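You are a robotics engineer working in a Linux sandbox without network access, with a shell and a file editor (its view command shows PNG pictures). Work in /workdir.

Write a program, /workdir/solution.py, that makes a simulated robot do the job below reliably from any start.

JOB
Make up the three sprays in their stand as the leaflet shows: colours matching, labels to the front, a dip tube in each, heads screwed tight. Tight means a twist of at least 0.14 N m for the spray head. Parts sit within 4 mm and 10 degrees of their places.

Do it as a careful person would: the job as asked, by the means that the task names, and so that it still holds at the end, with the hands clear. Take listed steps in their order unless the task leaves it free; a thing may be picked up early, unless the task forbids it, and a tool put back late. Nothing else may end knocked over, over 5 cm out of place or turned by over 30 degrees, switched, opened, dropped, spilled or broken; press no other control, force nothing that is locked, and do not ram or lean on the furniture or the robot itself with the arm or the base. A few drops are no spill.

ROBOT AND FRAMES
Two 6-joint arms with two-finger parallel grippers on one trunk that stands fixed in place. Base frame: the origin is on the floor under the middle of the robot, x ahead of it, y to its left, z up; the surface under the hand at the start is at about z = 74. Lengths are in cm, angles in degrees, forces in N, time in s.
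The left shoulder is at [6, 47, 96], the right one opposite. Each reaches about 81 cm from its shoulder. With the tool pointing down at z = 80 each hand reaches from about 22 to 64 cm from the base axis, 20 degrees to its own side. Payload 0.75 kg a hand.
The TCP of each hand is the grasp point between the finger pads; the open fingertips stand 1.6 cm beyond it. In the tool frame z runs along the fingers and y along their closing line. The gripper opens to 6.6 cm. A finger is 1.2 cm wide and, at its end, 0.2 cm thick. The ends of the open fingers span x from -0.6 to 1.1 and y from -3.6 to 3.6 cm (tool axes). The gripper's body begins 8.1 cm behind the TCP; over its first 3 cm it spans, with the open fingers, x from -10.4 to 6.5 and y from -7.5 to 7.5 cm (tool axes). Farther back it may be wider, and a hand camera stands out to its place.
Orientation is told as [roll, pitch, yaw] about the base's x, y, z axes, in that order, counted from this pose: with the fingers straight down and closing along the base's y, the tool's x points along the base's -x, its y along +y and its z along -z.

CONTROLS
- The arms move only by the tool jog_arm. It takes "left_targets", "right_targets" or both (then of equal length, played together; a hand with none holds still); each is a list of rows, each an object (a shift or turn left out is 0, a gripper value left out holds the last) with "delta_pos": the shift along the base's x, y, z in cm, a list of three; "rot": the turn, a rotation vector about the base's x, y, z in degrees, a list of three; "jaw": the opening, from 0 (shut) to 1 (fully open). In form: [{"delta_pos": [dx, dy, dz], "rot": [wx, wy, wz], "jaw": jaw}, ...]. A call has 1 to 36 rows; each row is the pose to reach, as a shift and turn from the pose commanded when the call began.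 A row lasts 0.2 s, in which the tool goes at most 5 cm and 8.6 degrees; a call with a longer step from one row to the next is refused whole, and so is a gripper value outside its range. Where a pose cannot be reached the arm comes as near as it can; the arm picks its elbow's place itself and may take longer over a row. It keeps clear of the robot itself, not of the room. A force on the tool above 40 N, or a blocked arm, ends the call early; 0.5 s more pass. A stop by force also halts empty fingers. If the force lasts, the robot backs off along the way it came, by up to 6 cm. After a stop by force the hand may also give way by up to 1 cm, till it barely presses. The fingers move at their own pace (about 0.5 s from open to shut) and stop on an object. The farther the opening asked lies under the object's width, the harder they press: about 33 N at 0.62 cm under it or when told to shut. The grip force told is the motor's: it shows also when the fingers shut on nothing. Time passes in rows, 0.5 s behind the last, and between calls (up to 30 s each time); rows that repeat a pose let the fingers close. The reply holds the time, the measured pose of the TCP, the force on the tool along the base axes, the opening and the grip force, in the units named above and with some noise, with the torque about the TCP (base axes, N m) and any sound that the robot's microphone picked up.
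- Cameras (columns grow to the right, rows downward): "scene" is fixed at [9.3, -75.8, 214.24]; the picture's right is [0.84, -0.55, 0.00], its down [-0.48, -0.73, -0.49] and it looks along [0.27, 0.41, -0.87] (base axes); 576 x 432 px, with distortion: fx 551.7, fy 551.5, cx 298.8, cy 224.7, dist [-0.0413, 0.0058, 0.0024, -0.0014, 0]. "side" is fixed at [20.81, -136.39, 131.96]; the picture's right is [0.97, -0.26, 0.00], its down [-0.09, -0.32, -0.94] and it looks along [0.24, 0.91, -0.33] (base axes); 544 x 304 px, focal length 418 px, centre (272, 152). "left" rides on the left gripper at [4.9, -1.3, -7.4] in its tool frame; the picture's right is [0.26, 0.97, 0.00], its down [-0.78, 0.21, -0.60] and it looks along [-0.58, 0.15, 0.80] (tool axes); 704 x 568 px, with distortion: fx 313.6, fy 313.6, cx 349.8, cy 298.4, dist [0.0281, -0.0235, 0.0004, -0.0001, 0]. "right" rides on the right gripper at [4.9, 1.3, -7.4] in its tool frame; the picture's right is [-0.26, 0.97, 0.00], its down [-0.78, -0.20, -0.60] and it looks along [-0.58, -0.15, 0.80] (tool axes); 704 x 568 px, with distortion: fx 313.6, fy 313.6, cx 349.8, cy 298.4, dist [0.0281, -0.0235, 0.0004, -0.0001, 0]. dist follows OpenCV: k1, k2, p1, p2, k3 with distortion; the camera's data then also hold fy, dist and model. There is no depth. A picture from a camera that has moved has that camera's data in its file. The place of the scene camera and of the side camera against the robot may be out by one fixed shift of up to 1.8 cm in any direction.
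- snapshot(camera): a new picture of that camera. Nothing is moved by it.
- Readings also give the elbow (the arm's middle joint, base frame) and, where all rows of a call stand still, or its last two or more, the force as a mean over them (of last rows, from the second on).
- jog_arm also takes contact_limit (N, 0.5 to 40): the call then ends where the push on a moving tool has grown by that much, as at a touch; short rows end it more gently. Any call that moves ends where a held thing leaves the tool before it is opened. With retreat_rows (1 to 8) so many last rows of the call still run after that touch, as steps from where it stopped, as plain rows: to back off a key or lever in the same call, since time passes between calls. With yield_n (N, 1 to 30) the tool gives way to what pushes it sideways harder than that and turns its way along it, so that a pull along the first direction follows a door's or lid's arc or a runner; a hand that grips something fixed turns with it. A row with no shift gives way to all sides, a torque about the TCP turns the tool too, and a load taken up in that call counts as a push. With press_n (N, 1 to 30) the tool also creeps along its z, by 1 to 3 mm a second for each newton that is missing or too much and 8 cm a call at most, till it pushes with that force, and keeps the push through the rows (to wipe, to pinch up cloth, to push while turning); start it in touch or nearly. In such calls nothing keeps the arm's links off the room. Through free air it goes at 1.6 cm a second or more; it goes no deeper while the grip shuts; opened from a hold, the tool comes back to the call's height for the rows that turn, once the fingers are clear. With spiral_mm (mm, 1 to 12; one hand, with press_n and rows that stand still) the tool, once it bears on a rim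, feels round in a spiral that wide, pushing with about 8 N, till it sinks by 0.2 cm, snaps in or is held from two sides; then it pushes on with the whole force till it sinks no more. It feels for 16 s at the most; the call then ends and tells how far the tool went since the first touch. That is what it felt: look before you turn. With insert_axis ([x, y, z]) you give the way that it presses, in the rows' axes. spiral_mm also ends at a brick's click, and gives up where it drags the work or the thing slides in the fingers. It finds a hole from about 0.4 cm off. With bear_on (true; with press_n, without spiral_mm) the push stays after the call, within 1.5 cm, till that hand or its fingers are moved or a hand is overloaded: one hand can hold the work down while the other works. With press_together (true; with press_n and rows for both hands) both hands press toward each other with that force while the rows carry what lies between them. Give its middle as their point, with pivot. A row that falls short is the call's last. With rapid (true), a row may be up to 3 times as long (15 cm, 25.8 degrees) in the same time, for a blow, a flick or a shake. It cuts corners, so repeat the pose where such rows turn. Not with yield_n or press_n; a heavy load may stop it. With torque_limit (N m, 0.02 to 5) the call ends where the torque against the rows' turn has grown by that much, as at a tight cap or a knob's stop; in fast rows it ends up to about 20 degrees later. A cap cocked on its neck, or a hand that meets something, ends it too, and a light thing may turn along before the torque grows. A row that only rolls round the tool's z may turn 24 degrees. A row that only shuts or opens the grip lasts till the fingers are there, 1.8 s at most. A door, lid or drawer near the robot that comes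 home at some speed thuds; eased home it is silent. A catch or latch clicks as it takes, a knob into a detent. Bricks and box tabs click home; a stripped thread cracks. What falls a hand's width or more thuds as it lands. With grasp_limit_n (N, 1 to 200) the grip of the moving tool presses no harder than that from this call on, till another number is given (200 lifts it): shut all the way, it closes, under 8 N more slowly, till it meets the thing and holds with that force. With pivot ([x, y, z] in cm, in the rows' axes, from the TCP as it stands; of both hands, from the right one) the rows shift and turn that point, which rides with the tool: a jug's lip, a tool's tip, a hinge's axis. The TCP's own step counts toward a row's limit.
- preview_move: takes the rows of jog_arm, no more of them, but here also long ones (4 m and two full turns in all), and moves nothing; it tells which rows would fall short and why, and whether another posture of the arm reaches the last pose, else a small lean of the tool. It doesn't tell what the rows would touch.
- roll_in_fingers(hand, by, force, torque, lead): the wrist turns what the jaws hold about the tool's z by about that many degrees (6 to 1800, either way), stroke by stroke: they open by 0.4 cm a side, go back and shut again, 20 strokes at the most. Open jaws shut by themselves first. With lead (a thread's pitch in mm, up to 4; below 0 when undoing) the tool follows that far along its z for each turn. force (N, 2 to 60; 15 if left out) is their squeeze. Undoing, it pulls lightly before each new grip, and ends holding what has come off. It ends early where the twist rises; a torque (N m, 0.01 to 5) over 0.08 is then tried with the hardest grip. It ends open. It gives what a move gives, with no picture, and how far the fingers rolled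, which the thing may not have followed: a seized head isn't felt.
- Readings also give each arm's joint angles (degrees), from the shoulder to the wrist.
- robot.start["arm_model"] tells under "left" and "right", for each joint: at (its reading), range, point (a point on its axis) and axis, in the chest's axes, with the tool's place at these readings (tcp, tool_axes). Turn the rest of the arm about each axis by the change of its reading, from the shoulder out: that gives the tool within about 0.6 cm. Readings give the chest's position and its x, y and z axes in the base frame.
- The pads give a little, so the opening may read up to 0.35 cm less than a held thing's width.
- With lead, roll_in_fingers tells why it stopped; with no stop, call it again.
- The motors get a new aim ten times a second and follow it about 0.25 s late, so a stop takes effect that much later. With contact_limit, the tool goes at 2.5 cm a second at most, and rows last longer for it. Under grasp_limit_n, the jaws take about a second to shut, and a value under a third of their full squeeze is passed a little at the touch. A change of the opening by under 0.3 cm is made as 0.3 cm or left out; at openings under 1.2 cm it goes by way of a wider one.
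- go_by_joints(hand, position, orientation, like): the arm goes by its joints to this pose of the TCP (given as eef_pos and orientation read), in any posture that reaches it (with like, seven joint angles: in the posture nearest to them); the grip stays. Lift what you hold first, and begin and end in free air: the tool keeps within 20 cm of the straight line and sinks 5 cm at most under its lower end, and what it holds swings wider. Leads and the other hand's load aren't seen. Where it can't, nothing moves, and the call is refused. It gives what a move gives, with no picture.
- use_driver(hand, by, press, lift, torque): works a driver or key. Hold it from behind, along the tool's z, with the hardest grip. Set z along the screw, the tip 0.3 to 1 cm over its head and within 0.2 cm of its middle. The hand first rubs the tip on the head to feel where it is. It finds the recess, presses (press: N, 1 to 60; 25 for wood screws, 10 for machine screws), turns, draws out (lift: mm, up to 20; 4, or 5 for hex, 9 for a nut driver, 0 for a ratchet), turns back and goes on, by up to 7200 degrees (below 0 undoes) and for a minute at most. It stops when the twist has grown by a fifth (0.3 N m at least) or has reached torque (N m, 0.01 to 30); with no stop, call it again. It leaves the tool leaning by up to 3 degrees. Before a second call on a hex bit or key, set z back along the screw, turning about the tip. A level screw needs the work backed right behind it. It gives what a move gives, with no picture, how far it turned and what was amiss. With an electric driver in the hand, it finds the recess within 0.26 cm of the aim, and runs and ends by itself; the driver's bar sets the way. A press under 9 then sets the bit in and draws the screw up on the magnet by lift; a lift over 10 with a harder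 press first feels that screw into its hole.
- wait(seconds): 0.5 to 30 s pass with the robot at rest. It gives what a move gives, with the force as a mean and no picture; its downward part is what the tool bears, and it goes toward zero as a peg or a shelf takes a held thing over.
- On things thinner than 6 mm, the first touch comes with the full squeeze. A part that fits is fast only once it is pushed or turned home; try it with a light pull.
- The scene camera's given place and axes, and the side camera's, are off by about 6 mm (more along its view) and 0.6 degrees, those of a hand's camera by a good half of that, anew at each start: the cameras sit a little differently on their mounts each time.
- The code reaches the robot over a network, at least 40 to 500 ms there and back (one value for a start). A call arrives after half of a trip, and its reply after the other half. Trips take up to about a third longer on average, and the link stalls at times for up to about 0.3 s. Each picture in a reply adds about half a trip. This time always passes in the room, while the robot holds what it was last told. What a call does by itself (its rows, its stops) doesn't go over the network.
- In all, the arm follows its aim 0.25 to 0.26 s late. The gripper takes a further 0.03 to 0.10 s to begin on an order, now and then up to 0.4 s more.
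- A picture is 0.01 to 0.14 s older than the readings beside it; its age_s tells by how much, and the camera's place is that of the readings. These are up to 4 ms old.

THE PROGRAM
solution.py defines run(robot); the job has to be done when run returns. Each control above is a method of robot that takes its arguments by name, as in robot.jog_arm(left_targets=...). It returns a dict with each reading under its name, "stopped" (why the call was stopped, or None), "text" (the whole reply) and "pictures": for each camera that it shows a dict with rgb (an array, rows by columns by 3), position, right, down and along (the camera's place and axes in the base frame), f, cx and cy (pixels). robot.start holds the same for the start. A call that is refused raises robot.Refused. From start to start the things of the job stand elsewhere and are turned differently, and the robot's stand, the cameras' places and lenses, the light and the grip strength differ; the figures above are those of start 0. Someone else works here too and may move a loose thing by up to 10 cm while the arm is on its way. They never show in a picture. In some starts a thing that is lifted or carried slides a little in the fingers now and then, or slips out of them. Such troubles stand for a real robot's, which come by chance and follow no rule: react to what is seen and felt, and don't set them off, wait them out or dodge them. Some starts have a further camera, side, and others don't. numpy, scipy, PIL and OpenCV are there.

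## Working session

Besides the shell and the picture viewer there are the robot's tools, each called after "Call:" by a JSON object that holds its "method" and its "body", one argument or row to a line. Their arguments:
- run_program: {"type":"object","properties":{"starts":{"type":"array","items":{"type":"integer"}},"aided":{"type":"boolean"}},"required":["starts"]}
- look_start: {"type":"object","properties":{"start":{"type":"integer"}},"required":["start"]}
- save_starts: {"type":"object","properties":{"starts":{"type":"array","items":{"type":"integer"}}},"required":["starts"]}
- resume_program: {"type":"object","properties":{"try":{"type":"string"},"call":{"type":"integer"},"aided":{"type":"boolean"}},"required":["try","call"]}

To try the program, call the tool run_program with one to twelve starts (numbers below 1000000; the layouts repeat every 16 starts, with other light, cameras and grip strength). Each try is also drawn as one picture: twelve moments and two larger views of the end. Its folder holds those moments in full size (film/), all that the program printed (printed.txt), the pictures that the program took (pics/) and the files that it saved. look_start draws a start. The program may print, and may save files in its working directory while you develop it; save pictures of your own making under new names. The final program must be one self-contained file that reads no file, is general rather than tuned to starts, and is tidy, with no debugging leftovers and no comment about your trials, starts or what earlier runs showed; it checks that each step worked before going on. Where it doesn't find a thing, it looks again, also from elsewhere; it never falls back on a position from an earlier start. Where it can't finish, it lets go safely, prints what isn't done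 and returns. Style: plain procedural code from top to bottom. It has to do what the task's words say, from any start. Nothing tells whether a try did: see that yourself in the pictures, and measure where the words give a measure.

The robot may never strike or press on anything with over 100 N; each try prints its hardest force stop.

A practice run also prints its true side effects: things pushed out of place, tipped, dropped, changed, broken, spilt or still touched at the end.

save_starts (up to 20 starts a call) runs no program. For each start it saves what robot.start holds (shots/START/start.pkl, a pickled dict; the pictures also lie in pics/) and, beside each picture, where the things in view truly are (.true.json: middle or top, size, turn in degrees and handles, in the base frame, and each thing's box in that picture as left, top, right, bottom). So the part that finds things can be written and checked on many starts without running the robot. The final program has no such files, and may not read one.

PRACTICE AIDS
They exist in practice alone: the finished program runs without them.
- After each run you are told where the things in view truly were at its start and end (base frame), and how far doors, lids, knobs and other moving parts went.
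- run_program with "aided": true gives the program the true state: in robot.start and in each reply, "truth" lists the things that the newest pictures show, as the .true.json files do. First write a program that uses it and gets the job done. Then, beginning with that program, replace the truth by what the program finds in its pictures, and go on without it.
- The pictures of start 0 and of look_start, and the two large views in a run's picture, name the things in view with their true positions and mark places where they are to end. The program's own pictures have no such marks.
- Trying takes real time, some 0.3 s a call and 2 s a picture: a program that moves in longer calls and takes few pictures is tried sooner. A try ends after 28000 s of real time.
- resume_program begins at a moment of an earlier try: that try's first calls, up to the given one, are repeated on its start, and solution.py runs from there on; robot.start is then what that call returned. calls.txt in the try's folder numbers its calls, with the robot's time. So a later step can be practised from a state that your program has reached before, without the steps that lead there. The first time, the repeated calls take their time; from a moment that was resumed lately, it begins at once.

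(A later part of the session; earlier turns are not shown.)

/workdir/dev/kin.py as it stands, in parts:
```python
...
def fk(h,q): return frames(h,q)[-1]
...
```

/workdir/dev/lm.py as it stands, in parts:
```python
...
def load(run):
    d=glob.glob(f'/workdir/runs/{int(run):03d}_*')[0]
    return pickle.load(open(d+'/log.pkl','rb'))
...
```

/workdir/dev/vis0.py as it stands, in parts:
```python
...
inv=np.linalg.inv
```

```bash
cd /workdir; cat > dev/a1.py <<'E'
import pickle,numpy as np
np.set_printoptions(precision=1,suppress=True,linewidth=200)
import importlib.util
print(importlib.util.find_spec('matplotlib'))
for s in (1,2,4):
    L=pickle.load(open(f'runs/007_start{s}/log.pkl','rb'))
    print('start',s)
    p=L[0]
    for i,l in enumerate(L[:39 if s==1 else 24]):
        print('%-5s'%l[0],'%.1f'%l[3],*[(np.array2string(l[1][h]-p[1][h],formatter={'float':lambda x:'%5.1f'%x})+np.array2string(l[2][h]-l[1][h],formatter={'float':lambda x:'%5.1f'%x})) for h in('left','right')]); p=l
E
python3 dev/a1.py
```

```text
None
start 1
big   3.6 [  0.0   0.0   0.0   0.0   0.0   0.0][ -0.9  -0.2  -0.9   1.1   1.6  -1.2] [  0.0   0.0   0.0   0.0   0.0   0.0][  0.0   1.7  -1.0   0.1   1.3  -0.1]
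wait  6.2 [  0.0   0.0   0.0   0.0   0.0   0.0][ -0.8  -0.2  -0.9   1.1   1.6  -1.0] [  0.0   0.0   0.0   0.0   0.0   0.0][  0.0   1.6  -1.0   0.1   1.2  -0.2]
wait  8.8 [  0.0   0.0   0.0   0.0   0.0   0.0][ -0.8  -0.2  -0.9   1.1   1.6  -1.0] [  0.0   0.0   0.0   0.0   0.0   0.0][  0.0   1.6  -1.0   0.1   1.2  -0.2]
ramp  9.6 [  0.5  -0.5  -0.5   0.5   0.5   0.5][ -0.6   0.3  -0.4   0.9   1.1  -1.0] [  0.5  -0.5  -0.5   0.5   0.5   0.5][ -0.3   1.6  -0.5  -0.2   0.8  -0.5]
ramp  10.4 [  0.5  -0.5  -0.5   0.5   0.5   0.5][ -0.7   0.8   0.0   1.0   0.8  -1.1] [  0.5  -0.5  -0.5   0.5   0.5   0.5][ -0.4   1.6  -0.1   0.0   0.9  -0.7]
ramp  11.2 [  0.5  -0.5  -0.5   0.5   0.5   0.5][ -0.6   1.3   0.1   1.0   0.7  -0.6] [  0.5  -0.5  -0.5   0.5   0.5   0.5][ -0.3   1.5   0.0  -0.2   0.8  -0.2]
ramp  12.0 [  0.5  -0.5  -0.5   0.5   0.5   0.5][ -0.6   1.8   0.1   1.0   0.8  -0.7] [  0.5  -0.5  -0.5   0.5   0.5   0.5][ -0.5   1.6  -0.1   0.1   1.0  -0.5]
ramp  12.8 [  0.5  -0.5  -0.5   0.5   0.5   0.5][ -0.6   2.2  -0.1   0.8   1.0  -0.6] [  0.5  -0.5  -0.5   0.5   0.5   0.5][ -0.3   1.6  -0.1  -0.1   0.9  -0.4]
ramp  13.6 [  0.5  -0.5  -0.5   0.5   0.5   0.5][ -0.7   2.1  -0.1   1.0   0.8  -0.8] [  0.5  -0.5  -0.5   0.5   0.5   0.5][ -0.3   1.9  -0.5  -0.1   1.4  -0.3]
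ramp  14.4 [ -0.5   0.5   0.5  -0.5  -0.5  -0.5][ -0.3   1.6  -0.6   1.2   1.1  -0.3] [ -0.5   0.5   0.5  -0.5  -0.5  -0.5][  0.2   1.3  -1.0   0.1   1.6   0.2]
ramp  15.3 [ -0.5   0.5   0.5  -0.5  -0.5  -0.5][ -0.4   1.1  -1.1   1.5   1.4  -0.4] [ -0.5   0.5   0.5  -0.5  -0.5  -0.5][  0.1   0.8  -1.1   0.1   1.3   0.1]
ramp  16.1 [ -0.5   0.5   0.5  -0.5  -0.5  -0.5][ -0.3   0.6  -0.9   1.5   1.2  -0.3] [ -0.5   0.5   0.5  -0.5  -0.5  -0.5][  0.0   0.3  -1.0   0.5   1.3   0.0]
ramp  16.9 [ -0.5   0.5   0.5  -0.5  -0.5  -0.5][ -0.3   0.1  -1.0   1.4   1.3  -0.7] [ -0.5   0.5   0.5  -0.5  -0.5  -0.5][  0.2  -0.2  -0.9   0.3   1.2   0.3]
ramp  17.7 [ -0.5   0.5   0.5  -0.5  -0.5  -0.5][ -0.3  -0.1  -1.0   1.3   1.2  -0.6] [ -0.5   0.5   0.5  -0.5  -0.5  -0.5][  0.1  -0.7  -0.8   0.4   1.2   0.3]
ramp  18.5 [ -0.5   0.5   0.5  -0.5  -0.5  -0.5][ -0.2  -0.0  -1.1   1.3   1.2  -0.4] [ -0.5   0.5   0.5  -0.5  -0.5  -0.5][  0.0  -0.4  -1.1   0.4   1.4  -0.2]
ramp  19.3 [ -0.5   0.5   0.5  -0.5  -0.5  -0.5][ -0.2  -0.1  -1.0   1.3   1.1  -0.4] [ -0.5   0.5   0.5  -0.5  -0.5  -0.5][  0.1  -0.5  -1.0   0.3   1.3  -0.1]
ramp  20.1 [ -0.5   0.5   0.5  -0.5  -0.5  -0.5][ -0.3  -0.1  -1.0   1.4   1.4  -0.4] [ -0.5   0.5   0.5  -0.5  -0.5  -0.5][  0.0  -0.6  -1.0   0.3   1.5   0.0]
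ramp  20.9 [ -0.5   0.5   0.5  -0.5  -0.5  -0.5][ -0.4  -0.0  -1.1   1.4   1.4  -0.7] [ -0.5   0.5   0.5  -0.5  -0.5  -0.5][  0.0  -0.8  -0.7   0.4   1.0  -0.3]
ramp  21.7 [ -0.5   0.5   0.5  -0.5  -0.5  -0.5][ -0.4  -0.2  -0.9   1.4   1.2  -0.6] [ -0.5   0.5   0.5  -0.5  -0.5  -0.5][  0.0  -0.9  -0.7   0.3   1.1  -0.2]
ramp  22.5 [ -0.5   0.5   0.5  -0.5  -0.5  -0.5][ -0.3   0.1  -1.3   1.4   1.5  -0.9] [ -0.5   0.5   0.5  -0.5  -0.5  -0.5][  0.2  -0.9  -0.7   0.3   1.3   0.1]
ramp  23.3 [ -0.5   0.5   0.5  -0.5  -0.5  -0.5][ -0.4  -0.2  -0.9   1.4   1.2  -0.8] [ -0.5   0.5   0.5  -0.5  -0.5  -0.5][  0.1  -0.9  -0.8   0.2   1.4  -0.2]
ramp  24.5 [  6.0  -6.0  -6.0   6.0   6.0   6.0][ -0.7   2.9  -1.1   0.9   1.3  -0.9] [  6.0  -6.0  -6.0   6.0   6.0   6.0][ -0.3   1.8  -0.2  -0.2   0.9  -0.3]
ramp  25.9 [ -6.0   6.0   6.0  -6.0  -6.0  -6.0][ -0.1   0.2  -1.7   1.1   1.7  -0.5] [ -6.0   6.0   6.0  -6.0  -6.0  -6.0][ -0.2  -0.7  -0.7   0.6   1.1  -0.5]
ramp  26.9 [  3.0  -3.0  -3.0   3.0   3.0   3.0][ -0.8   2.3  -0.3   0.9   1.0  -1.0] [  3.0  -3.0  -3.0   3.0   3.0   3.0][ -0.3   1.9  -0.2  -0.2   0.6  -0.3]
rand  27.7 [  0.7  -1.2  -2.3  -2.4   1.6   2.1][ -0.8   2.4  -0.5   1.5   1.0  -1.0] [  0.5   1.1   0.2   2.2   1.6  -2.5][ -0.4   0.7  -0.6  -0.1   0.6   0.1]
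rand  28.5 [  1.1  -1.2   3.4   0.8   0.2  -1.9][ -0.8   2.1  -0.9   0.9   0.9  -0.5] [ -1.5  -1.5  -2.6  -4.1  -0.7   3.2][ -0.1   2.0  -0.5   0.6   1.5  -0.7]
rand  29.4 [ -1.2   1.8   1.3   4.0  -0.9   0.5][ -0.3   0.4  -0.5   0.9   0.9  -0.9] [  1.9  -0.2   0.5   3.0  -0.7  -1.7][ -0.5   1.7  -1.2   0.1   1.6  -0.2]
rand  30.2 [ -0.6   2.5  -0.3  -3.1  -0.6  -1.6][ -0.4  -0.2  -0.1   1.6   1.2  -0.7] [ -0.5  -0.3   1.3   0.8  -1.5   1.6][  0.1   1.8  -1.2  -0.1   1.5  -0.3]
rand  31.1 [ -2.0  -0.3  -0.7  -0.6   1.5  -1.3][ -0.1   0.1  -0.0   1.3   0.8  -0.3] [ -1.3  -0.9   0.3  -0.5   0.0  -2.9][  0.3   1.6  -1.0   0.1   1.3   0.1]
rand  32.1 [  1.6  -3.2  -3.5   1.7  -2.9   3.1][ -0.6   2.3  -0.1   1.0   1.5  -0.7] [ -0.7   4.0  -0.4  -3.5   2.0   4.4][ -0.1  -0.8  -0.5   0.5   0.9  -0.7]
rand  32.9 [  0.2   3.8   2.0  -0.8   1.6   1.6][ -0.4  -0.7  -0.4   1.3   0.5  -0.6] [  3.7  -2.4   2.0   2.0  -0.5  -0.7][ -0.3   1.5  -0.8  -0.3   1.2   0.0]
rand  33.7 [ -0.1  -1.1   1.1   2.5  -2.5  -1.3][ -0.2   0.5  -0.5   0.8   1.2  -0.2] [ -0.1   2.5  -3.7   1.8   2.3   0.9][ -0.1  -1.0   0.6  -0.2   0.3  -0.4]
rand  34.5 [ -1.3   1.2   0.9  -0.5   1.8  -2.5][ -0.1  -0.3  -0.6   1.2   0.7  -0.1] [ -0.6  -0.2   1.3  -1.6  -2.7  -0.1][  0.0  -0.4  -0.9   0.1   1.8  -0.2]
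rand  35.3 [ -0.5  -1.2  -1.4  -4.0   1.2  -1.1][ -0.1   0.9  -0.4   1.4   1.2  -0.1] [ -0.2  -2.1   3.3  -2.4   2.0  -4.3][ -0.0   1.6  -1.2   0.6   1.0  -0.2]
rand  36.2 [  1.5  -1.5   1.8   2.7  -2.3   1.1][ -0.5   2.2  -1.1   1.1   1.3  -0.9] [  0.7  -1.4  -4.0   1.1  -1.3   2.4][ -0.3   1.9  -0.7   0.1   1.7  -0.4]
rand  37.0 [  2.3   0.7  -3.4  -0.7   2.8   1.9][ -0.3   1.6  -0.1   1.3   0.7  -0.6] [  0.4   0.7   2.1   1.5   1.3  -2.0][ -0.1   1.2  -1.5  -0.3   1.0   0.3]
rand  38.0 [ -2.0   1.7  -1.2   2.0  -2.0   1.0][ -0.1   0.0  -0.4   1.1   1.5  -0.7] [ -4.7  -0.0  -2.4   0.3  -2.9   2.8][  0.2   1.1  -0.3  -0.2   1.5  -0.3]
rand  38.8 [  2.7  -3.9   4.1  -3.8  -0.2  -2.0][ -0.6   2.5  -1.5   1.5   1.5  -0.3] [  2.4   3.1   3.5  -1.7  -0.0   0.8][ -0.5  -0.6  -1.3   0.3   1.4  -0.5]
rand  39.6 [ -0.3   1.9  -2.6   4.7  -0.3  -1.2][ -0.2   0.4  -0.2   0.6   1.5  -0.3] [  2.0  -0.8  -0.5   3.2   3.3  -0.6][ -0.4   0.3  -0.5  -0.1   0.8  -0.1]
start 2
big   1.7 [  0.0   0.0   0.0   0.0   0.0   0.0][  0.1   1.6  -0.9   0.1   1.3   0.0] [  0.0   0.0   0.0   0.0   0.0   0.0][ -0.3  -0.4   0.2   0.0   1.1  -0.4]
wait  4.4 [  0.0   0.0   0.0   0.0   0.0   0.0][  0.0   1.4  -0.7   0.1   1.2  -0.1] [  0.0   0.0   0.0   0.0   0.0   0.0][ -0.2  -0.3   0.2   0.0   1.0  -0.4]
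wait  7.2 [  0.0   0.0   0.0   0.0   0.0   0.0][  0.0   1.4  -0.7   0.1   1.2  -0.1] [  0.0   0.0   0.0   0.0   0.0   0.0][ -0.2  -0.3   0.2   0.0   1.0  -0.4]
ramp  8.1 [  0.5  -0.5  -0.5   0.5   0.5   0.5][ -0.3   1.5  -0.2   0.0   1.0  -0.6] [  0.5  -0.5  -0.5   0.5   0.5   0.5][ -0.3   0.1   0.0  -0.2   0.6  -0.6]
ramp  9.1 [  0.5  -0.5  -0.5   0.5   0.5   0.5][ -0.2   1.5   0.1  -0.2   0.8  -0.1] [  0.5  -0.5  -0.5   0.5   0.5   0.5][ -0.3   0.6  -0.1  -0.1   0.8  -0.3]
ramp  10.1 [  0.5  -0.5  -0.5   0.5   0.5   0.5][ -0.2   1.6  -0.2  -0.1   1.0  -0.3] [  0.5  -0.5  -0.5   0.5   0.5   0.5][ -0.2   1.1  -0.1  -0.2   0.6  -0.4]
ramp  11.1 [  0.5  -0.5  -0.5   0.5   0.5   0.5][  0.0   1.9  -0.4  -0.4   1.0  -0.1] [  0.5  -0.5  -0.5   0.5   0.5   0.5][ -0.3   1.6  -0.1  -0.1   0.6  -0.5]
ramp  12.1 [  0.5  -0.5  -0.5   0.5   0.5   0.5][ -0.2   1.9  -0.5   0.0   0.9  -0.5] [  0.5  -0.5  -0.5   0.5   0.5   0.5][ -0.3   1.8   0.1  -0.2   0.3  -0.6]
ramp  13.0 [  0.5  -0.5  -0.5   0.5   0.5   0.5][ -0.2   1.6  -0.3   0.0   0.9  -0.5] [  0.5  -0.5  -0.5   0.5   0.5   0.5][ -0.3   2.0  -0.1   0.0   0.6  -0.2]
ramp  14.0 [ -0.5   0.5   0.5  -0.5  -0.5  -0.5][  0.0   1.0  -0.8   0.4   1.4  -0.2] [ -0.5   0.5   0.5  -0.5  -0.5  -0.5][  0.2   1.4  -0.6   0.3   0.8   0.3]
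ramp  15.1 [ -0.5   0.5   0.5  -0.5  -0.5  -0.5][  0.0   0.5  -0.9   0.3   1.1  -0.2] [ -0.5   0.5   0.5  -0.5  -0.5  -0.5][  0.2   1.0  -0.5   0.2   0.6  -0.1]
ramp  16.0 [ -0.5   0.5   0.5  -0.5  -0.5  -0.5][  0.1  -0.0  -1.3   0.1   1.4   0.0] [ -0.5   0.5   0.5  -0.5  -0.5  -0.5][  0.1   0.5  -0.9   0.3   1.0  -0.1]
ramp  17.0 [ -0.5   0.5   0.5  -0.5  -0.5  -0.5][  0.0  -0.5  -1.1   0.1   1.2   0.0] [ -0.5   0.5   0.5  -0.5  -0.5  -0.5][  0.1  -0.0  -1.0   0.2   1.1   0.1]
ramp  17.9 [ -0.5   0.5   0.5  -0.5  -0.5  -0.5][  0.1  -0.6  -1.0   0.3   1.2   0.2] [ -0.5   0.5   0.5  -0.5  -0.5  -0.5][  0.0  -0.3  -0.6   0.4   0.8   0.1]
ramp  18.9 [ -0.5   0.5   0.5  -0.5  -0.5  -0.5][  0.1  -0.6  -0.9   0.4   1.1  -0.2] [ -0.5   0.5   0.5  -0.5  -0.5  -0.5][  0.0  -0.0  -1.0   0.4   1.1  -0.3]
ramp  20.0 [ -0.5   0.5   0.5  -0.5  -0.5  -0.5][  0.0  -0.7  -0.7   0.3   1.1  -0.2] [ -0.5   0.5   0.5  -0.5  -0.5  -0.5][  0.0  -0.1  -0.8   0.3   0.9  -0.1]
ramp  20.9 [ -0.5   0.5   0.5  -0.5  -0.5  -0.5][  0.0  -0.8  -0.7   0.5   1.1   0.0] [ -0.5   0.5   0.5  -0.5  -0.5  -0.5][  0.1  -0.3  -0.7   0.3   0.9   0.2]
ramp  21.9 [ -0.5   0.5   0.5  -0.5  -0.5  -0.5][  0.0  -0.7  -0.8   0.5   1.1  -0.4] [ -0.5   0.5   0.5  -0.5  -0.5  -0.5][  0.1  -0.2  -0.8   0.2   1.0  -0.2]
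ramp  22.8 [ -0.5   0.5   0.5  -0.5  -0.5  -0.5][  0.0  -0.7  -0.8   0.4   1.1  -0.1] [ -0.5   0.5   0.5  -0.5  -0.5  -0.5][  0.2  -0.3  -0.7   0.2   0.9   0.1]
ramp  23.8 [ -0.5   0.5   0.5  -0.5  -0.5  -0.5][ -0.1  -0.8  -0.6   0.4   1.0  -0.5] [ -0.5   0.5   0.5  -0.5  -0.5  -0.5][  0.0  -0.6  -0.3   0.4   0.5  -0.3]
ramp  24.8 [ -0.5   0.5   0.5  -0.5  -0.5  -0.5][  0.0  -0.8  -0.7   0.3   1.2  -0.1] [ -0.5   0.5   0.5  -0.5  -0.5  -0.5][  0.1  -0.6  -0.4   0.4   0.6   0.1]
ramp  26.1 [  6.0  -6.0  -6.0   6.0   6.0   6.0][ -0.3   1.8  -0.4   0.0   1.1  -0.2] [  6.0  -6.0  -6.0   6.0   6.0   6.0][ -0.3   1.9   0.0  -0.1   0.5  -0.5]
ramp  27.5 [ -6.0   6.0   6.0  -6.0  -6.0  -6.0][ -0.1  -0.8  -0.6   0.6   1.3  -0.4] [ -6.0   6.0   6.0  -6.0  -6.0  -6.0][  0.3  -0.3  -0.6   0.3   0.8   0.2]
ramp  28.6 [  3.0  -3.0  -3.0   3.0   3.0   3.0][ -0.3   1.5   0.5  -0.1   0.4  -0.3] [  3.0  -3.0  -3.0   3.0   3.0   3.0][ -0.2   2.6  -0.7  -0.1   0.6  -0.4]
start 4
big   3.9 [  0.0   0.0   0.0   0.0   0.0   0.0][ -0.8  -0.1   0.0   0.6   1.4  -1.0] [  0.0   0.0   0.0   0.0   0.0   0.0][ -0.1   1.8  -2.0   0.3   2.1  -0.2]
wait  6.6 [  0.0   0.0   0.0   0.0   0.0   0.0][ -0.6  -0.0  -0.1   0.6   1.4  -0.8] [  0.0   0.0   0.0   0.0   0.0   0.0][ -0.1   1.7  -1.7   0.3   2.0  -0.3]
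wait  9.2 [  0.0   0.0   0.0   0.0   0.0   0.0][ -0.6  -0.0  -0.1   0.6   1.4  -0.8] [  0.0   0.0   0.0   0.0   0.0   0.0][ -0.1   1.7  -1.7   0.3   2.0  -0.3]
ramp  10.1 [  0.5  -0.5  -0.5   0.5   0.5   0.5][ -0.6   0.5   0.0   0.6   0.9  -0.9] [  0.5  -0.5  -0.5   0.5   0.5   0.5][ -0.3   1.5  -1.1   0.0   1.5  -0.5]
ramp  11.0 [  0.5  -0.5  -0.5   0.5   0.5   0.5][ -0.7   1.0  -0.1   0.5   1.0  -1.0] [  0.5  -0.5  -0.5   0.5   0.5   0.5][ -0.5   1.4  -0.6   0.2   1.3  -0.8]
ramp  11.8 [  0.5  -0.5  -0.5   0.5   0.5   0.5][ -0.6   1.5  -0.2   0.4   1.0  -0.5] [  0.5  -0.5  -0.5   0.5   0.5   0.5][ -0.2   1.6  -0.8   0.0   1.6  -0.5]
ramp  12.7 [  0.5  -0.5  -0.5   0.5   0.5   0.5][ -0.7   2.0  -0.2   0.5   0.9  -0.6] [  0.5  -0.5  -0.5   0.5   0.5   0.5][ -0.2   1.6  -0.8  -0.1   1.5  -0.2]
ramp  13.6 [  0.5  -0.5  -0.5   0.5   0.5   0.5][ -0.7   2.2   0.0   0.5   0.6  -0.6] [  0.5  -0.5  -0.5   0.5   0.5   0.5][ -0.4   1.8  -1.0   0.1   1.5  -0.5]
ramp  14.6 [  0.5  -0.5  -0.5   0.5   0.5   0.5][ -0.4   2.2   0.0   0.4   0.7  -0.4] [  0.5  -0.5  -0.5   0.5   0.5   0.5][ -0.2   1.9  -1.2  -0.2   1.8  -0.2]
ramp  15.5 [ -0.5   0.5   0.5  -0.5  -0.5  -0.5][ -0.1   1.7  -0.6   0.7   1.1  -0.1] [ -0.5   0.5   0.5  -0.5  -0.5  -0.5][  0.0   1.4  -1.7   0.3   2.2   0.0]
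ramp  16.4 [ -0.5   0.5   0.5  -0.5  -0.5  -0.5][ -0.2   1.2  -1.0   0.8   1.2  -0.2] [ -0.5   0.5   0.5  -0.5  -0.5  -0.5][ -0.1   0.9  -2.1   0.5   2.2  -0.1]
ramp  17.2 [ -0.5   0.5   0.5  -0.5  -0.5  -0.5][ -0.2   0.7  -1.3   0.6   1.5  -0.1] [ -0.5   0.5   0.5  -0.5  -0.5  -0.5][  0.0   0.4  -2.0   0.4   2.1   0.0]
ramp  18.2 [ -0.5   0.5   0.5  -0.5  -0.5  -0.5][ -0.2   0.2  -1.1   0.6   1.4  -0.1] [ -0.5   0.5   0.5  -0.5  -0.5  -0.5][  0.0  -0.1  -1.5   0.3   1.7   0.1]
ramp  19.1 [ -0.5   0.5   0.5  -0.5  -0.5  -0.5][ -0.2   0.1  -1.2   0.7   1.4  -0.5] [ -0.5   0.5   0.5  -0.5  -0.5  -0.5][ -0.1  -0.6  -1.6   0.5   1.8   0.0]
ramp  19.9 [ -0.5   0.5   0.5  -0.5  -0.5  -0.5][ -0.3   0.1  -1.2   0.8   1.4  -0.5] [ -0.5   0.5   0.5  -0.5  -0.5  -0.5][  0.0  -0.8  -1.5   0.4   1.8  -0.3]
ramp  20.8 [ -0.5   0.5   0.5  -0.5  -0.5  -0.5][ -0.3  -0.2  -0.9   0.9   1.3  -0.5] [ -0.5   0.5   0.5  -0.5  -0.5  -0.5][  0.1  -0.7  -1.4   0.4   1.8  -0.1]
ramp  21.7 [ -0.5   0.5   0.5  -0.5  -0.5  -0.5][ -0.2  -0.1  -1.0   0.8   1.3  -0.3] [ -0.5   0.5   0.5  -0.5  -0.5  -0.5][  0.1  -0.8  -1.5   0.4   1.8   0.0]
ramp  22.6 [ -0.5   0.5   0.5  -0.5  -0.5  -0.5][ -0.2  -0.1  -0.9   0.9   1.2  -0.6] [ -0.5   0.5   0.5  -0.5  -0.5  -0.5][  0.0  -0.7  -1.6   0.3   1.8  -0.1]
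ramp  23.5 [ -0.5   0.5   0.5  -0.5  -0.5  -0.5][ -0.3  -0.2  -0.8   0.9   1.2  -0.6] [ -0.5   0.5   0.5  -0.5  -0.5  -0.5][  0.0  -0.6  -1.6   0.5   2.0  -0.5]
ramp  24.4 [ -0.5   0.5   0.5  -0.5  -0.5  -0.5][ -0.3  -0.2  -0.8   0.8   1.2  -0.4] [ -0.5   0.5   0.5  -0.5  -0.5  -0.5][  0.1  -0.7  -1.6   0.3   2.1  -0.2]
ramp  25.4 [ -0.5   0.5   0.5  -0.5  -0.5  -0.5][ -0.3  -0.3  -0.8   0.8   1.0  -0.7] [ -0.5   0.5   0.5  -0.5  -0.5  -0.5][ -0.2  -0.7  -1.6   0.6   2.1  -0.4]
ramp  26.6 [  6.0  -6.0  -6.0   6.0   6.0   6.0][ -0.6   2.1  -0.1   0.3   0.9  -0.9] [  6.0  -6.0  -6.0   6.0   6.0   6.0][ -0.4   1.8  -0.9   0.0   1.3  -0.4]
ramp  27.9 [ -6.0   6.0   6.0  -6.0  -6.0  -6.0][ -0.3  -0.5  -0.6   0.8   1.0  -0.4] [ -6.0   6.0   6.0  -6.0  -6.0  -6.0][ -0.1  -0.8  -1.5   0.5   2.0  -0.4]
ramp  29.0 [  3.0  -3.0  -3.0   3.0   3.0   3.0][ -0.7   2.1   0.1   0.5   0.7  -1.0] [  3.0  -3.0  -3.0   3.0   3.0   3.0][ -0.4   1.8  -0.9   0.2   1.8  -0.7]
```

```bash
cd /workdir; python3 - <<'E'
import pickle,json
s=pickle.load(open('shots/2/start.pkl','rb'))
print(s.keys())
print(json.dumps(s['arm_model']['right'])[:1500])
import glob
seen=set()
for f in glob.glob('shots/*/pics/*.true.json'):
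    for t in json.load(open(f))['things']:
        k=(t['name'],tuple(t['size']))
        if k not in seen: seen.add(k); print(t)
E
python3 dev/lm.py 6 4 0.7 25-36
```

```text
dict_keys(['stopped', 'text', 'time_s', 'left_eef_pos', 'left_orientation', 'left_ft_force', 'left_wrist_torque', 'left_finger_gap', 'left_finger_force', 'left_joint angles', 'left_elbow', 'right_eef_pos', 'right_orientation', 'right_ft_force', 'right_wrist_torque', 'right_finger_gap', 'right_finger_force', 'right_joint angles', 'right_elbow', 'chest position', 'chest axes', 'pictures', 'arm_model'])
{"at": [22.4, 4.94, 0.0, 88.4, 0.23, 87.37, 22.23], "range": [[-175.0, 175.0], [-104.0, 70.0], [0.0, 0.0], [2.0, 178.0], [-175.0, 175.0], [-105.0, 126.0], [-175.0, 175.0]], "point": [[6.0, -47.0, -4.8], [6.0, -47.0, 0.0], [6.0, -47.0, 0.0], [13.88, -43.75, 29.38], [32.34, -36.15, 28.21], [41.57, -32.34, 27.62], [41.43, -32.36, 17.15]], "axis": [[0.0, 0.0, 1.0], [-0.381, 0.9246, 0.0], [0.0, 0.0, 0.0], [-0.381, 0.9246, 0.0], [0.923, 0.3804, -0.0584], [-0.3808, 0.9247, 0.0039], [-0.013, -0.0011, -0.9999]], "slides": [false, false, false, false, false, false, false], "tcp": [41.31, -32.37, 7.65], "tool_axes": [[-0.9999, -0.0019, 0.0122], [-0.0019, 1.0, -0.0011], [-0.0122, -0.0011, -0.9999]]}
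{'name': 'spray stand', 'centre': [50.1, -2.8, 76.1], 'size': [31.6, 8.0, 4.2], 'yaw': -87.0, 'tilt': 0, 'foot_top_z': [74.0, 78.2], 'box': [233, 122, 289, 172]}
{'name': 'refill bottle', 'centre': [47.3, 18.3, 81.9], 'size': [5.9, 3.8, 14.2], 'yaw': -62.0, 'tilt': 0, 'foot_top_z': [74.8, 89.0], 'box': [236, 127, 251, 157]}
{'name': 'dip tube', 'centre': [50.4, 35.7, 82.0], 'size': [2.4, 2.4, 14.4], 'yaw': 100.0, 'tilt': 1, 'foot_top_z': [74.8, 89.2], 'box': [190, 152, 201, 192]}
{'name': 'spray head', 'centre': [52.6, -48.5, 79.7], 'size': [8.7, 3.4, 7.0], 'yaw': 25.0, 'tilt': 0, 'foot_top_z': [76.2, 83.2], 'box': [289, 88, 309, 98]}
{'name': 'bottle and tube board', 'centre': [46.5, 27.5, 77.0], 'size': [23.0, 17.0, 6.0], 'yaw': -80.0, 'tilt': 0, 'foot_top_z': [74.0, 80.0], 'box': [179, 160, 274, 230]}
{'name': 'spray head board', 'centre': [51.1, -40.8, 75.7], 'size': [23.0, 16.0, 3.4], 'yaw': -65.0, 'tilt': 0, 'foot_top_z': [74.0, 77.4], 'box': [275, 105, 321, 124]}
{'name': 'spray leaflet', 'centre': [61.8, -37.3, 87.3], 'size': [42.0, 19.3, 26.5], 'yaw': -89.0, 'tilt': 0, 'foot_top_z': [74.0, 100.5], 'box': [242, 54, 386, 175]}
```

View /workdir/m.png

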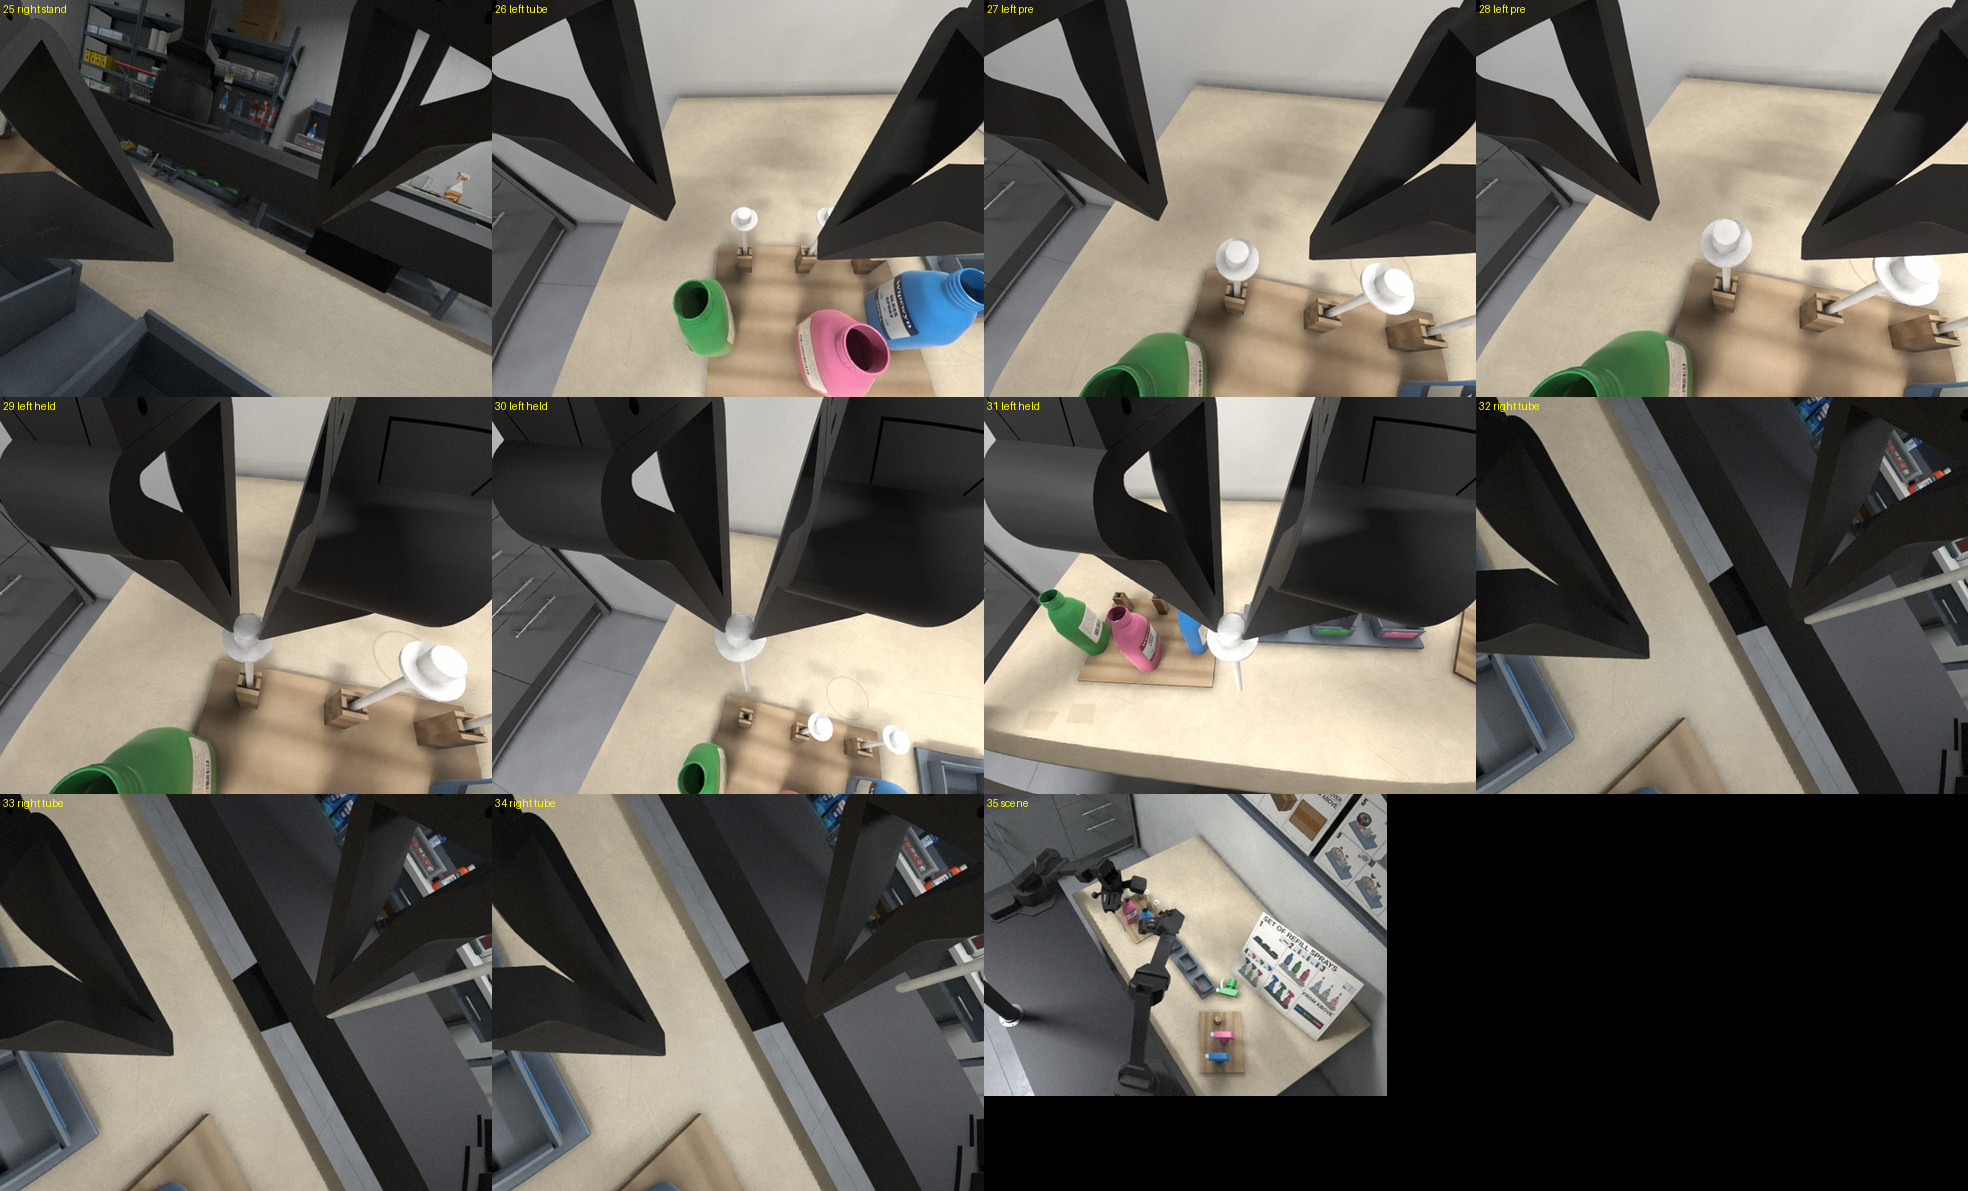

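```bash
mkdir -p /workdir/src; cd /workdir/src; cat > p1_geom.py <<'E'
"""Make up three sprays in their stand: bottles first, then dip tubes, then spray heads.

Lengths are in cm and angles in degrees. A pose is a 4 x 4 matrix.
"""
import heapq
import itertools
import math

import cv2
import numpy as np
from numpy.linalg import inv, norm
from scipy import ndimage
from scipy.spatial import ConvexHull
from scipy.spatial.distance import cdist

# ---------------------------------------------------------------- geometry

TABLE = 74.0
HANDS = ("left", "right")
OTHER = {"left": "right", "right": "left"}
SHOULDER = {"left": np.array([6.0, 47.0, 96.0]), "right": np.array([6.0, -47.0, 96.0])}
MIRROR = {"left": np.array([-1.0, 1, 1, -1, 1, -1]), "right": np.ones(6)}
UPPER_ARM, FOREARM, WRIST = math.hypot(30, 6), 30.0, 20.0
CRANK = math.degrees(math.atan2(6, 30))
JOINT_LOW = np.array([-150.0, -70, CRANK + 18, -165, 18, -170])
JOINT_HIGH = np.array([150.0, 68, 160, 165, 123, 170])
DOWN = np.diag([-1.0, 1, -1, 1])
FLANGE = np.array([[0.0, 0, 1, WRIST], [0, 1, 0, 0], [-1, 0, 0, 0], [0, 0, 0, 1]])
EYE = np.eye(4)


def shift(x=0.0, y=0.0, z=0.0):
    pose = np.eye(4)
    pose[:3, 3] = x, y, z
    return pose


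def turn(axis, angle):
    """A turn about axis 0, 1 or 2; for an array of angles, an array of poses."""
    angle = np.radians(angle)
    pose = np.zeros(np.shape(angle) + (4, 4))
    i, j = (axis + 1) % 3, (axis + 2) % 3
    pose[..., axis, axis] = pose[..., 3, 3] = 1
    pose[..., i, i] = pose[..., j, j] = np.cos(angle)
    pose[..., j, i] = np.sin(angle)
    pose[..., i, j] = -pose[..., j, i]
    return pose


def nudge(step):
    """The pose for a rotation vector followed by a shift (six numbers)."""
    pose = shift(*step[3:])
    pose[:3, :3] = cv2.Rodrigues(np.radians(np.asarray(step[:3], float)))[0]
    return pose


def rotation_vector(rotation):
    sines = np.array([rotation[2, 1] - rotation[1, 2], rotation[0, 2] - rotation[2, 0], rotation[1, 0] - rotation[0, 1]])
    if np.trace(rotation) > 2.99:
        return np.degrees(sines / 2)
    return np.degrees(cv2.Rodrigues(np.ascontiguousarray(rotation))[0][:, 0])


def difference(first, second):
    """The nudge that takes the first pose to the second, in the first one's axes."""
    pose = inv(first) @ second
    return np.r_[rotation_vector(pose[:3, :3]), pose[:3, 3]]


def adjoint(pose):
    """Takes a small nudge in the axes of pose to the axes that pose is given in."""
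    rotation, out = pose[:3, :3], np.zeros((6, 6))
    out[:3, :3] = out[3:, 3:] = rotation
    out[3:, :3] = np.cross(pose[:3, 3], rotation.T).T * np.pi / 180
    return out


def apply(pose, points):
    return np.asarray(points, float) @ pose[:3, :3].T + pose[:3, 3]


def wrap(angle):
    return (angle + 180) % 360 - 180


def heading(vector):
    return math.degrees(math.atan2(vector[1], vector[0]))


def lean(vector):
    """The angle between a unit vector and the vertical."""
    return math.degrees(math.acos(min(1.0, abs(vector[2]))))


def ramp(x, zero, one):
    return np.clip((x - zero) / (one - zero), 0, 1)


def arm_frames(hand, joints):
    """The frames of the six joints and of the tool, for one posture or an array of them."""
    q = np.moveaxis(np.asarray(joints) * MIRROR[hand], -1, 0)
    frames = [shift(*SHOULDER[hand]) @ turn(2, q[0])]
    for step in (turn(1, q[1]), shift(6, 0, 30) @ turn(1, q[2] - 90), shift(20) @ turn(0, q[3]),
                 shift(10) @ turn(1, q[4]), turn(0, q[5]), FLANGE):
        frames.append(frames[-1] @ step)
    return frames


def forward(hand, joints):
    return arm_frames(hand, joints)[-1]


def inverse(hand, pose):
    """The joint angles that put the tool at pose, or None if it is too far."""
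    wrist = pose[:3, 3] - WRIST * pose[:3, 2] - SHOULDER[hand]
    span = norm(wrist)
    if not 10 < span < UPPER_ARM + FOREARM:
        return None
    q1 = heading(wrist)
    inner = math.acos((UPPER_ARM ** 2 + span ** 2 - FOREARM ** 2) / (2 * UPPER_ARM * span))
    q2 = math.degrees(math.acos(wrist[2] / span) - inner) - CRANK
    q3 = math.degrees(math.acos((span ** 2 - UPPER_ARM ** 2 - FOREARM ** 2) / (2 * UPPER_ARM * FOREARM))) + CRANK
    rest = (turn(2, q1) @ turn(1, q2 + q3 - 90))[:3, :3].T @ pose[:3, :3] @ FLANGE[:3, :3].T
    bends = (math.atan2(rest[1, 0], -rest[2, 0]), math.acos(np.clip(rest[0, 0], -1, 1)), math.atan2(rest[0, 1], rest[0, 2]))
    return np.r_[q1, q2, q3, np.degrees(bends)] * MIRROR[hand]


E
cd ..; python3 - <<'E'
import sys; sys.path.insert(0,'dev')
import kin, numpy as np, time
exec(open('src/p1_geom.py').read())
rng=np.random.default_rng(0)
for h in HANDS:
    for i in range(3):
        q=rng.uniform(JOINT_LOW,JOINT_HIGH); q[1]=abs(q[1])/2; q[2]=min(q[2],100)
        M=forward(h,q); print(abs(M-kin.fk(h,q)).max(), abs(inverse(h,M)-q).max())
t=time.time()
for i in range(1000): inverse(h,M)
print(time.time()-t)
t=time.time()
for i in range(1000): forward(h,q)
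print(time.time()-t)
A=nudge([10,20,30,1,2,3]); d=np.array([.1,.2,-.1,.01,.02,.03]); print(difference(EYE,A@nudge(d)@inv(A)),adjoint(A)@d)
E
cat dev/calhead.py; cat dev/calfinger.py
```

```text
2.842170943040401e-14 1.6342482922482304e-13
1.7763568394002505e-15 1.5987211554602254e-14
1.0658141036401503e-14 1.7763568394002505e-14
1.4210854715202004e-14 4.263256414560601e-14
1.2434497875801753e-14 4.263256414560601e-14
3.552713678800501e-15 8.526512829121202e-14
0.024260997772216797
0.042366981506347656
[-0.04754807  0.22968174 -0.07060534 -0.00448011  0.01875397  0.03569801] [-0.04754821  0.22968244 -0.07060556 -0.00449074  0.01874268  0.03566846]
import sys,pickle; sys.path.insert(0,'dev')
from models0 import *
from lm import *
np.set_printoptions(precision=2,suppress=True,linewidth=200)
L=load(6); L5=load(5); obs=[]
FR=mount(mkview(L5[1]['pic']),'right')['M']; FL=mount(mkview(L5[14]['pic']),'left')['M']
def hp(t): return truthpose(t)@T(None,[1.3,0,0])
for i in [6,7,8,9,10,13,14,15,16]:
    v=mkview(L[i]['pic']); t=[t for t in L[i]['truth'] if t['name']=='spray head' and t['centre'][2]>85]
    if not t: continue
    oth=[(fingermodel(6.6),FL)]
    f=tryfit(v,head(XH,'green'),inv(v['C'])@hp(t[0]),oth)
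    obs.append(dict(v=v,M=f['M'],others=oth,args=('green',),i=i))
for i,c,p in [(0,'green',(42.1,-39,-34)),(1,'green',(42.1,-39,-34)),(2,'green',(42.1,-39,-34)),(0,'pink',(39.6,-46.4,-34)),(0,'blue',(33.7,-51.6,-34))]:
    v=mkview(L[i]['pic']); oth=[(fingermodel(6.6),FR)]
    f=tryfit(v,head(XH,c),inv(v['C'])@T(Rz(p[2]),[p[0],p[1],76.2])@T(None,[1.3,0,0]),oth)
    obs.append(dict(v=v,M=f['M'],others=oth,args=(c,),i=i))
L3=load(3); F3=mount(mkview(L3[8]['pictures']['right']),'right')['M']
for i in (5,6,7):
  for c,p in [('green',(34.9,-49.5,-32)),('pink',(32.5,-57,-32)),('blue',(26.7,-62.4,-32))]:
    v=mkview(L3[i]['pictures']['right']); oth=[(fingermodel(6.6),F3)]
    f=tryfit(v,head(XH,c),inv(v['C'])@T(Rz(p[2]),[p[0],p[1],76.2])@T(None,[1.3,0,0]),oth)
    obs.append(dict(v=v,M=f['M'],others=oth,args=(c,),i=i))
print([(o['i'],round(fit(o['v'],head(XH,*o['args']),o['M'],[9]*6,o['others'],(3,))['share'],2)) for o in obs])
sig=[.3]*len(XH); sig[11]=.001; sig[5]=.05
x=calib(head,XH,obs,sig,iters=14,reach=9)
for o in obs:
    f=o['fit']; W=o['v']['C']@o['M']; print(o['i'],'%.2f %.2f'%(f['share'],f['rms']),W[:3,3],W[:3,2],np.sqrt(np.diag(inv(f['info']))))
mont([cr(obs[k],2,480,440) for k in (1,2,4,5,9,10,12,16,19)],3,.9)
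import sys,pickle; sys.path.insert(0,'dev')
from vis0 import *
from lm import *
np.set_printoptions(precision=2,suppress=True,linewidth=200)
def model(x,gap):
    xa,xb,zt,y0,t,cx,cy,dx,dy=x
    ps=[]
    for s in(-1,1):
        V=np.array([[xa,y0,zt],[xb,y0,zt],[xa,y0+t,zt],[xb,y0+t,zt],[cx,cy,-4],[dx,dy,-3.],[cx,cy+1.5,-4],[dx,cy,-3.]])
        V[:,1]=s*(V[:,1]+gap/2); ps.append(part(V,'black'))
    return ps
obs=[]
x0=[1.05,-.1,1.45,0,.15,-1.4,.2,2.2,1.2]
for s in range(32):
    d=pickle.load(open(f'shots/{s}/start.pkl','rb'))
    for h in('left','right'):
        v=mkview(d['pictures'][h]); M0=inv(CAM[h]); sig=[.35,.35,.35,.2,.2,.2]
        f=fit(v,model(x0,6.6),M0,sig,reaches=(30,24,16,12,8))
        obs.append(dict(v=v,M=f['M'],M0=M0,sig=sig,args=(6.6,),h=h))
x=calib(model,x0,obs,[1,1,1,.001,.05,1,1,1,1],iters=12,reach=10)
for h in('left','right'):
    D=np.array([diff(o['M0'],o['M']) for o in obs if o['h']==h and o['fit']['share']>.5]); print(h,len(D),D.mean(0),D.std(0))
mont([draw(o['v'],[o['fit']],1,1.4)[150:] for o in obs[:6]],2)
```

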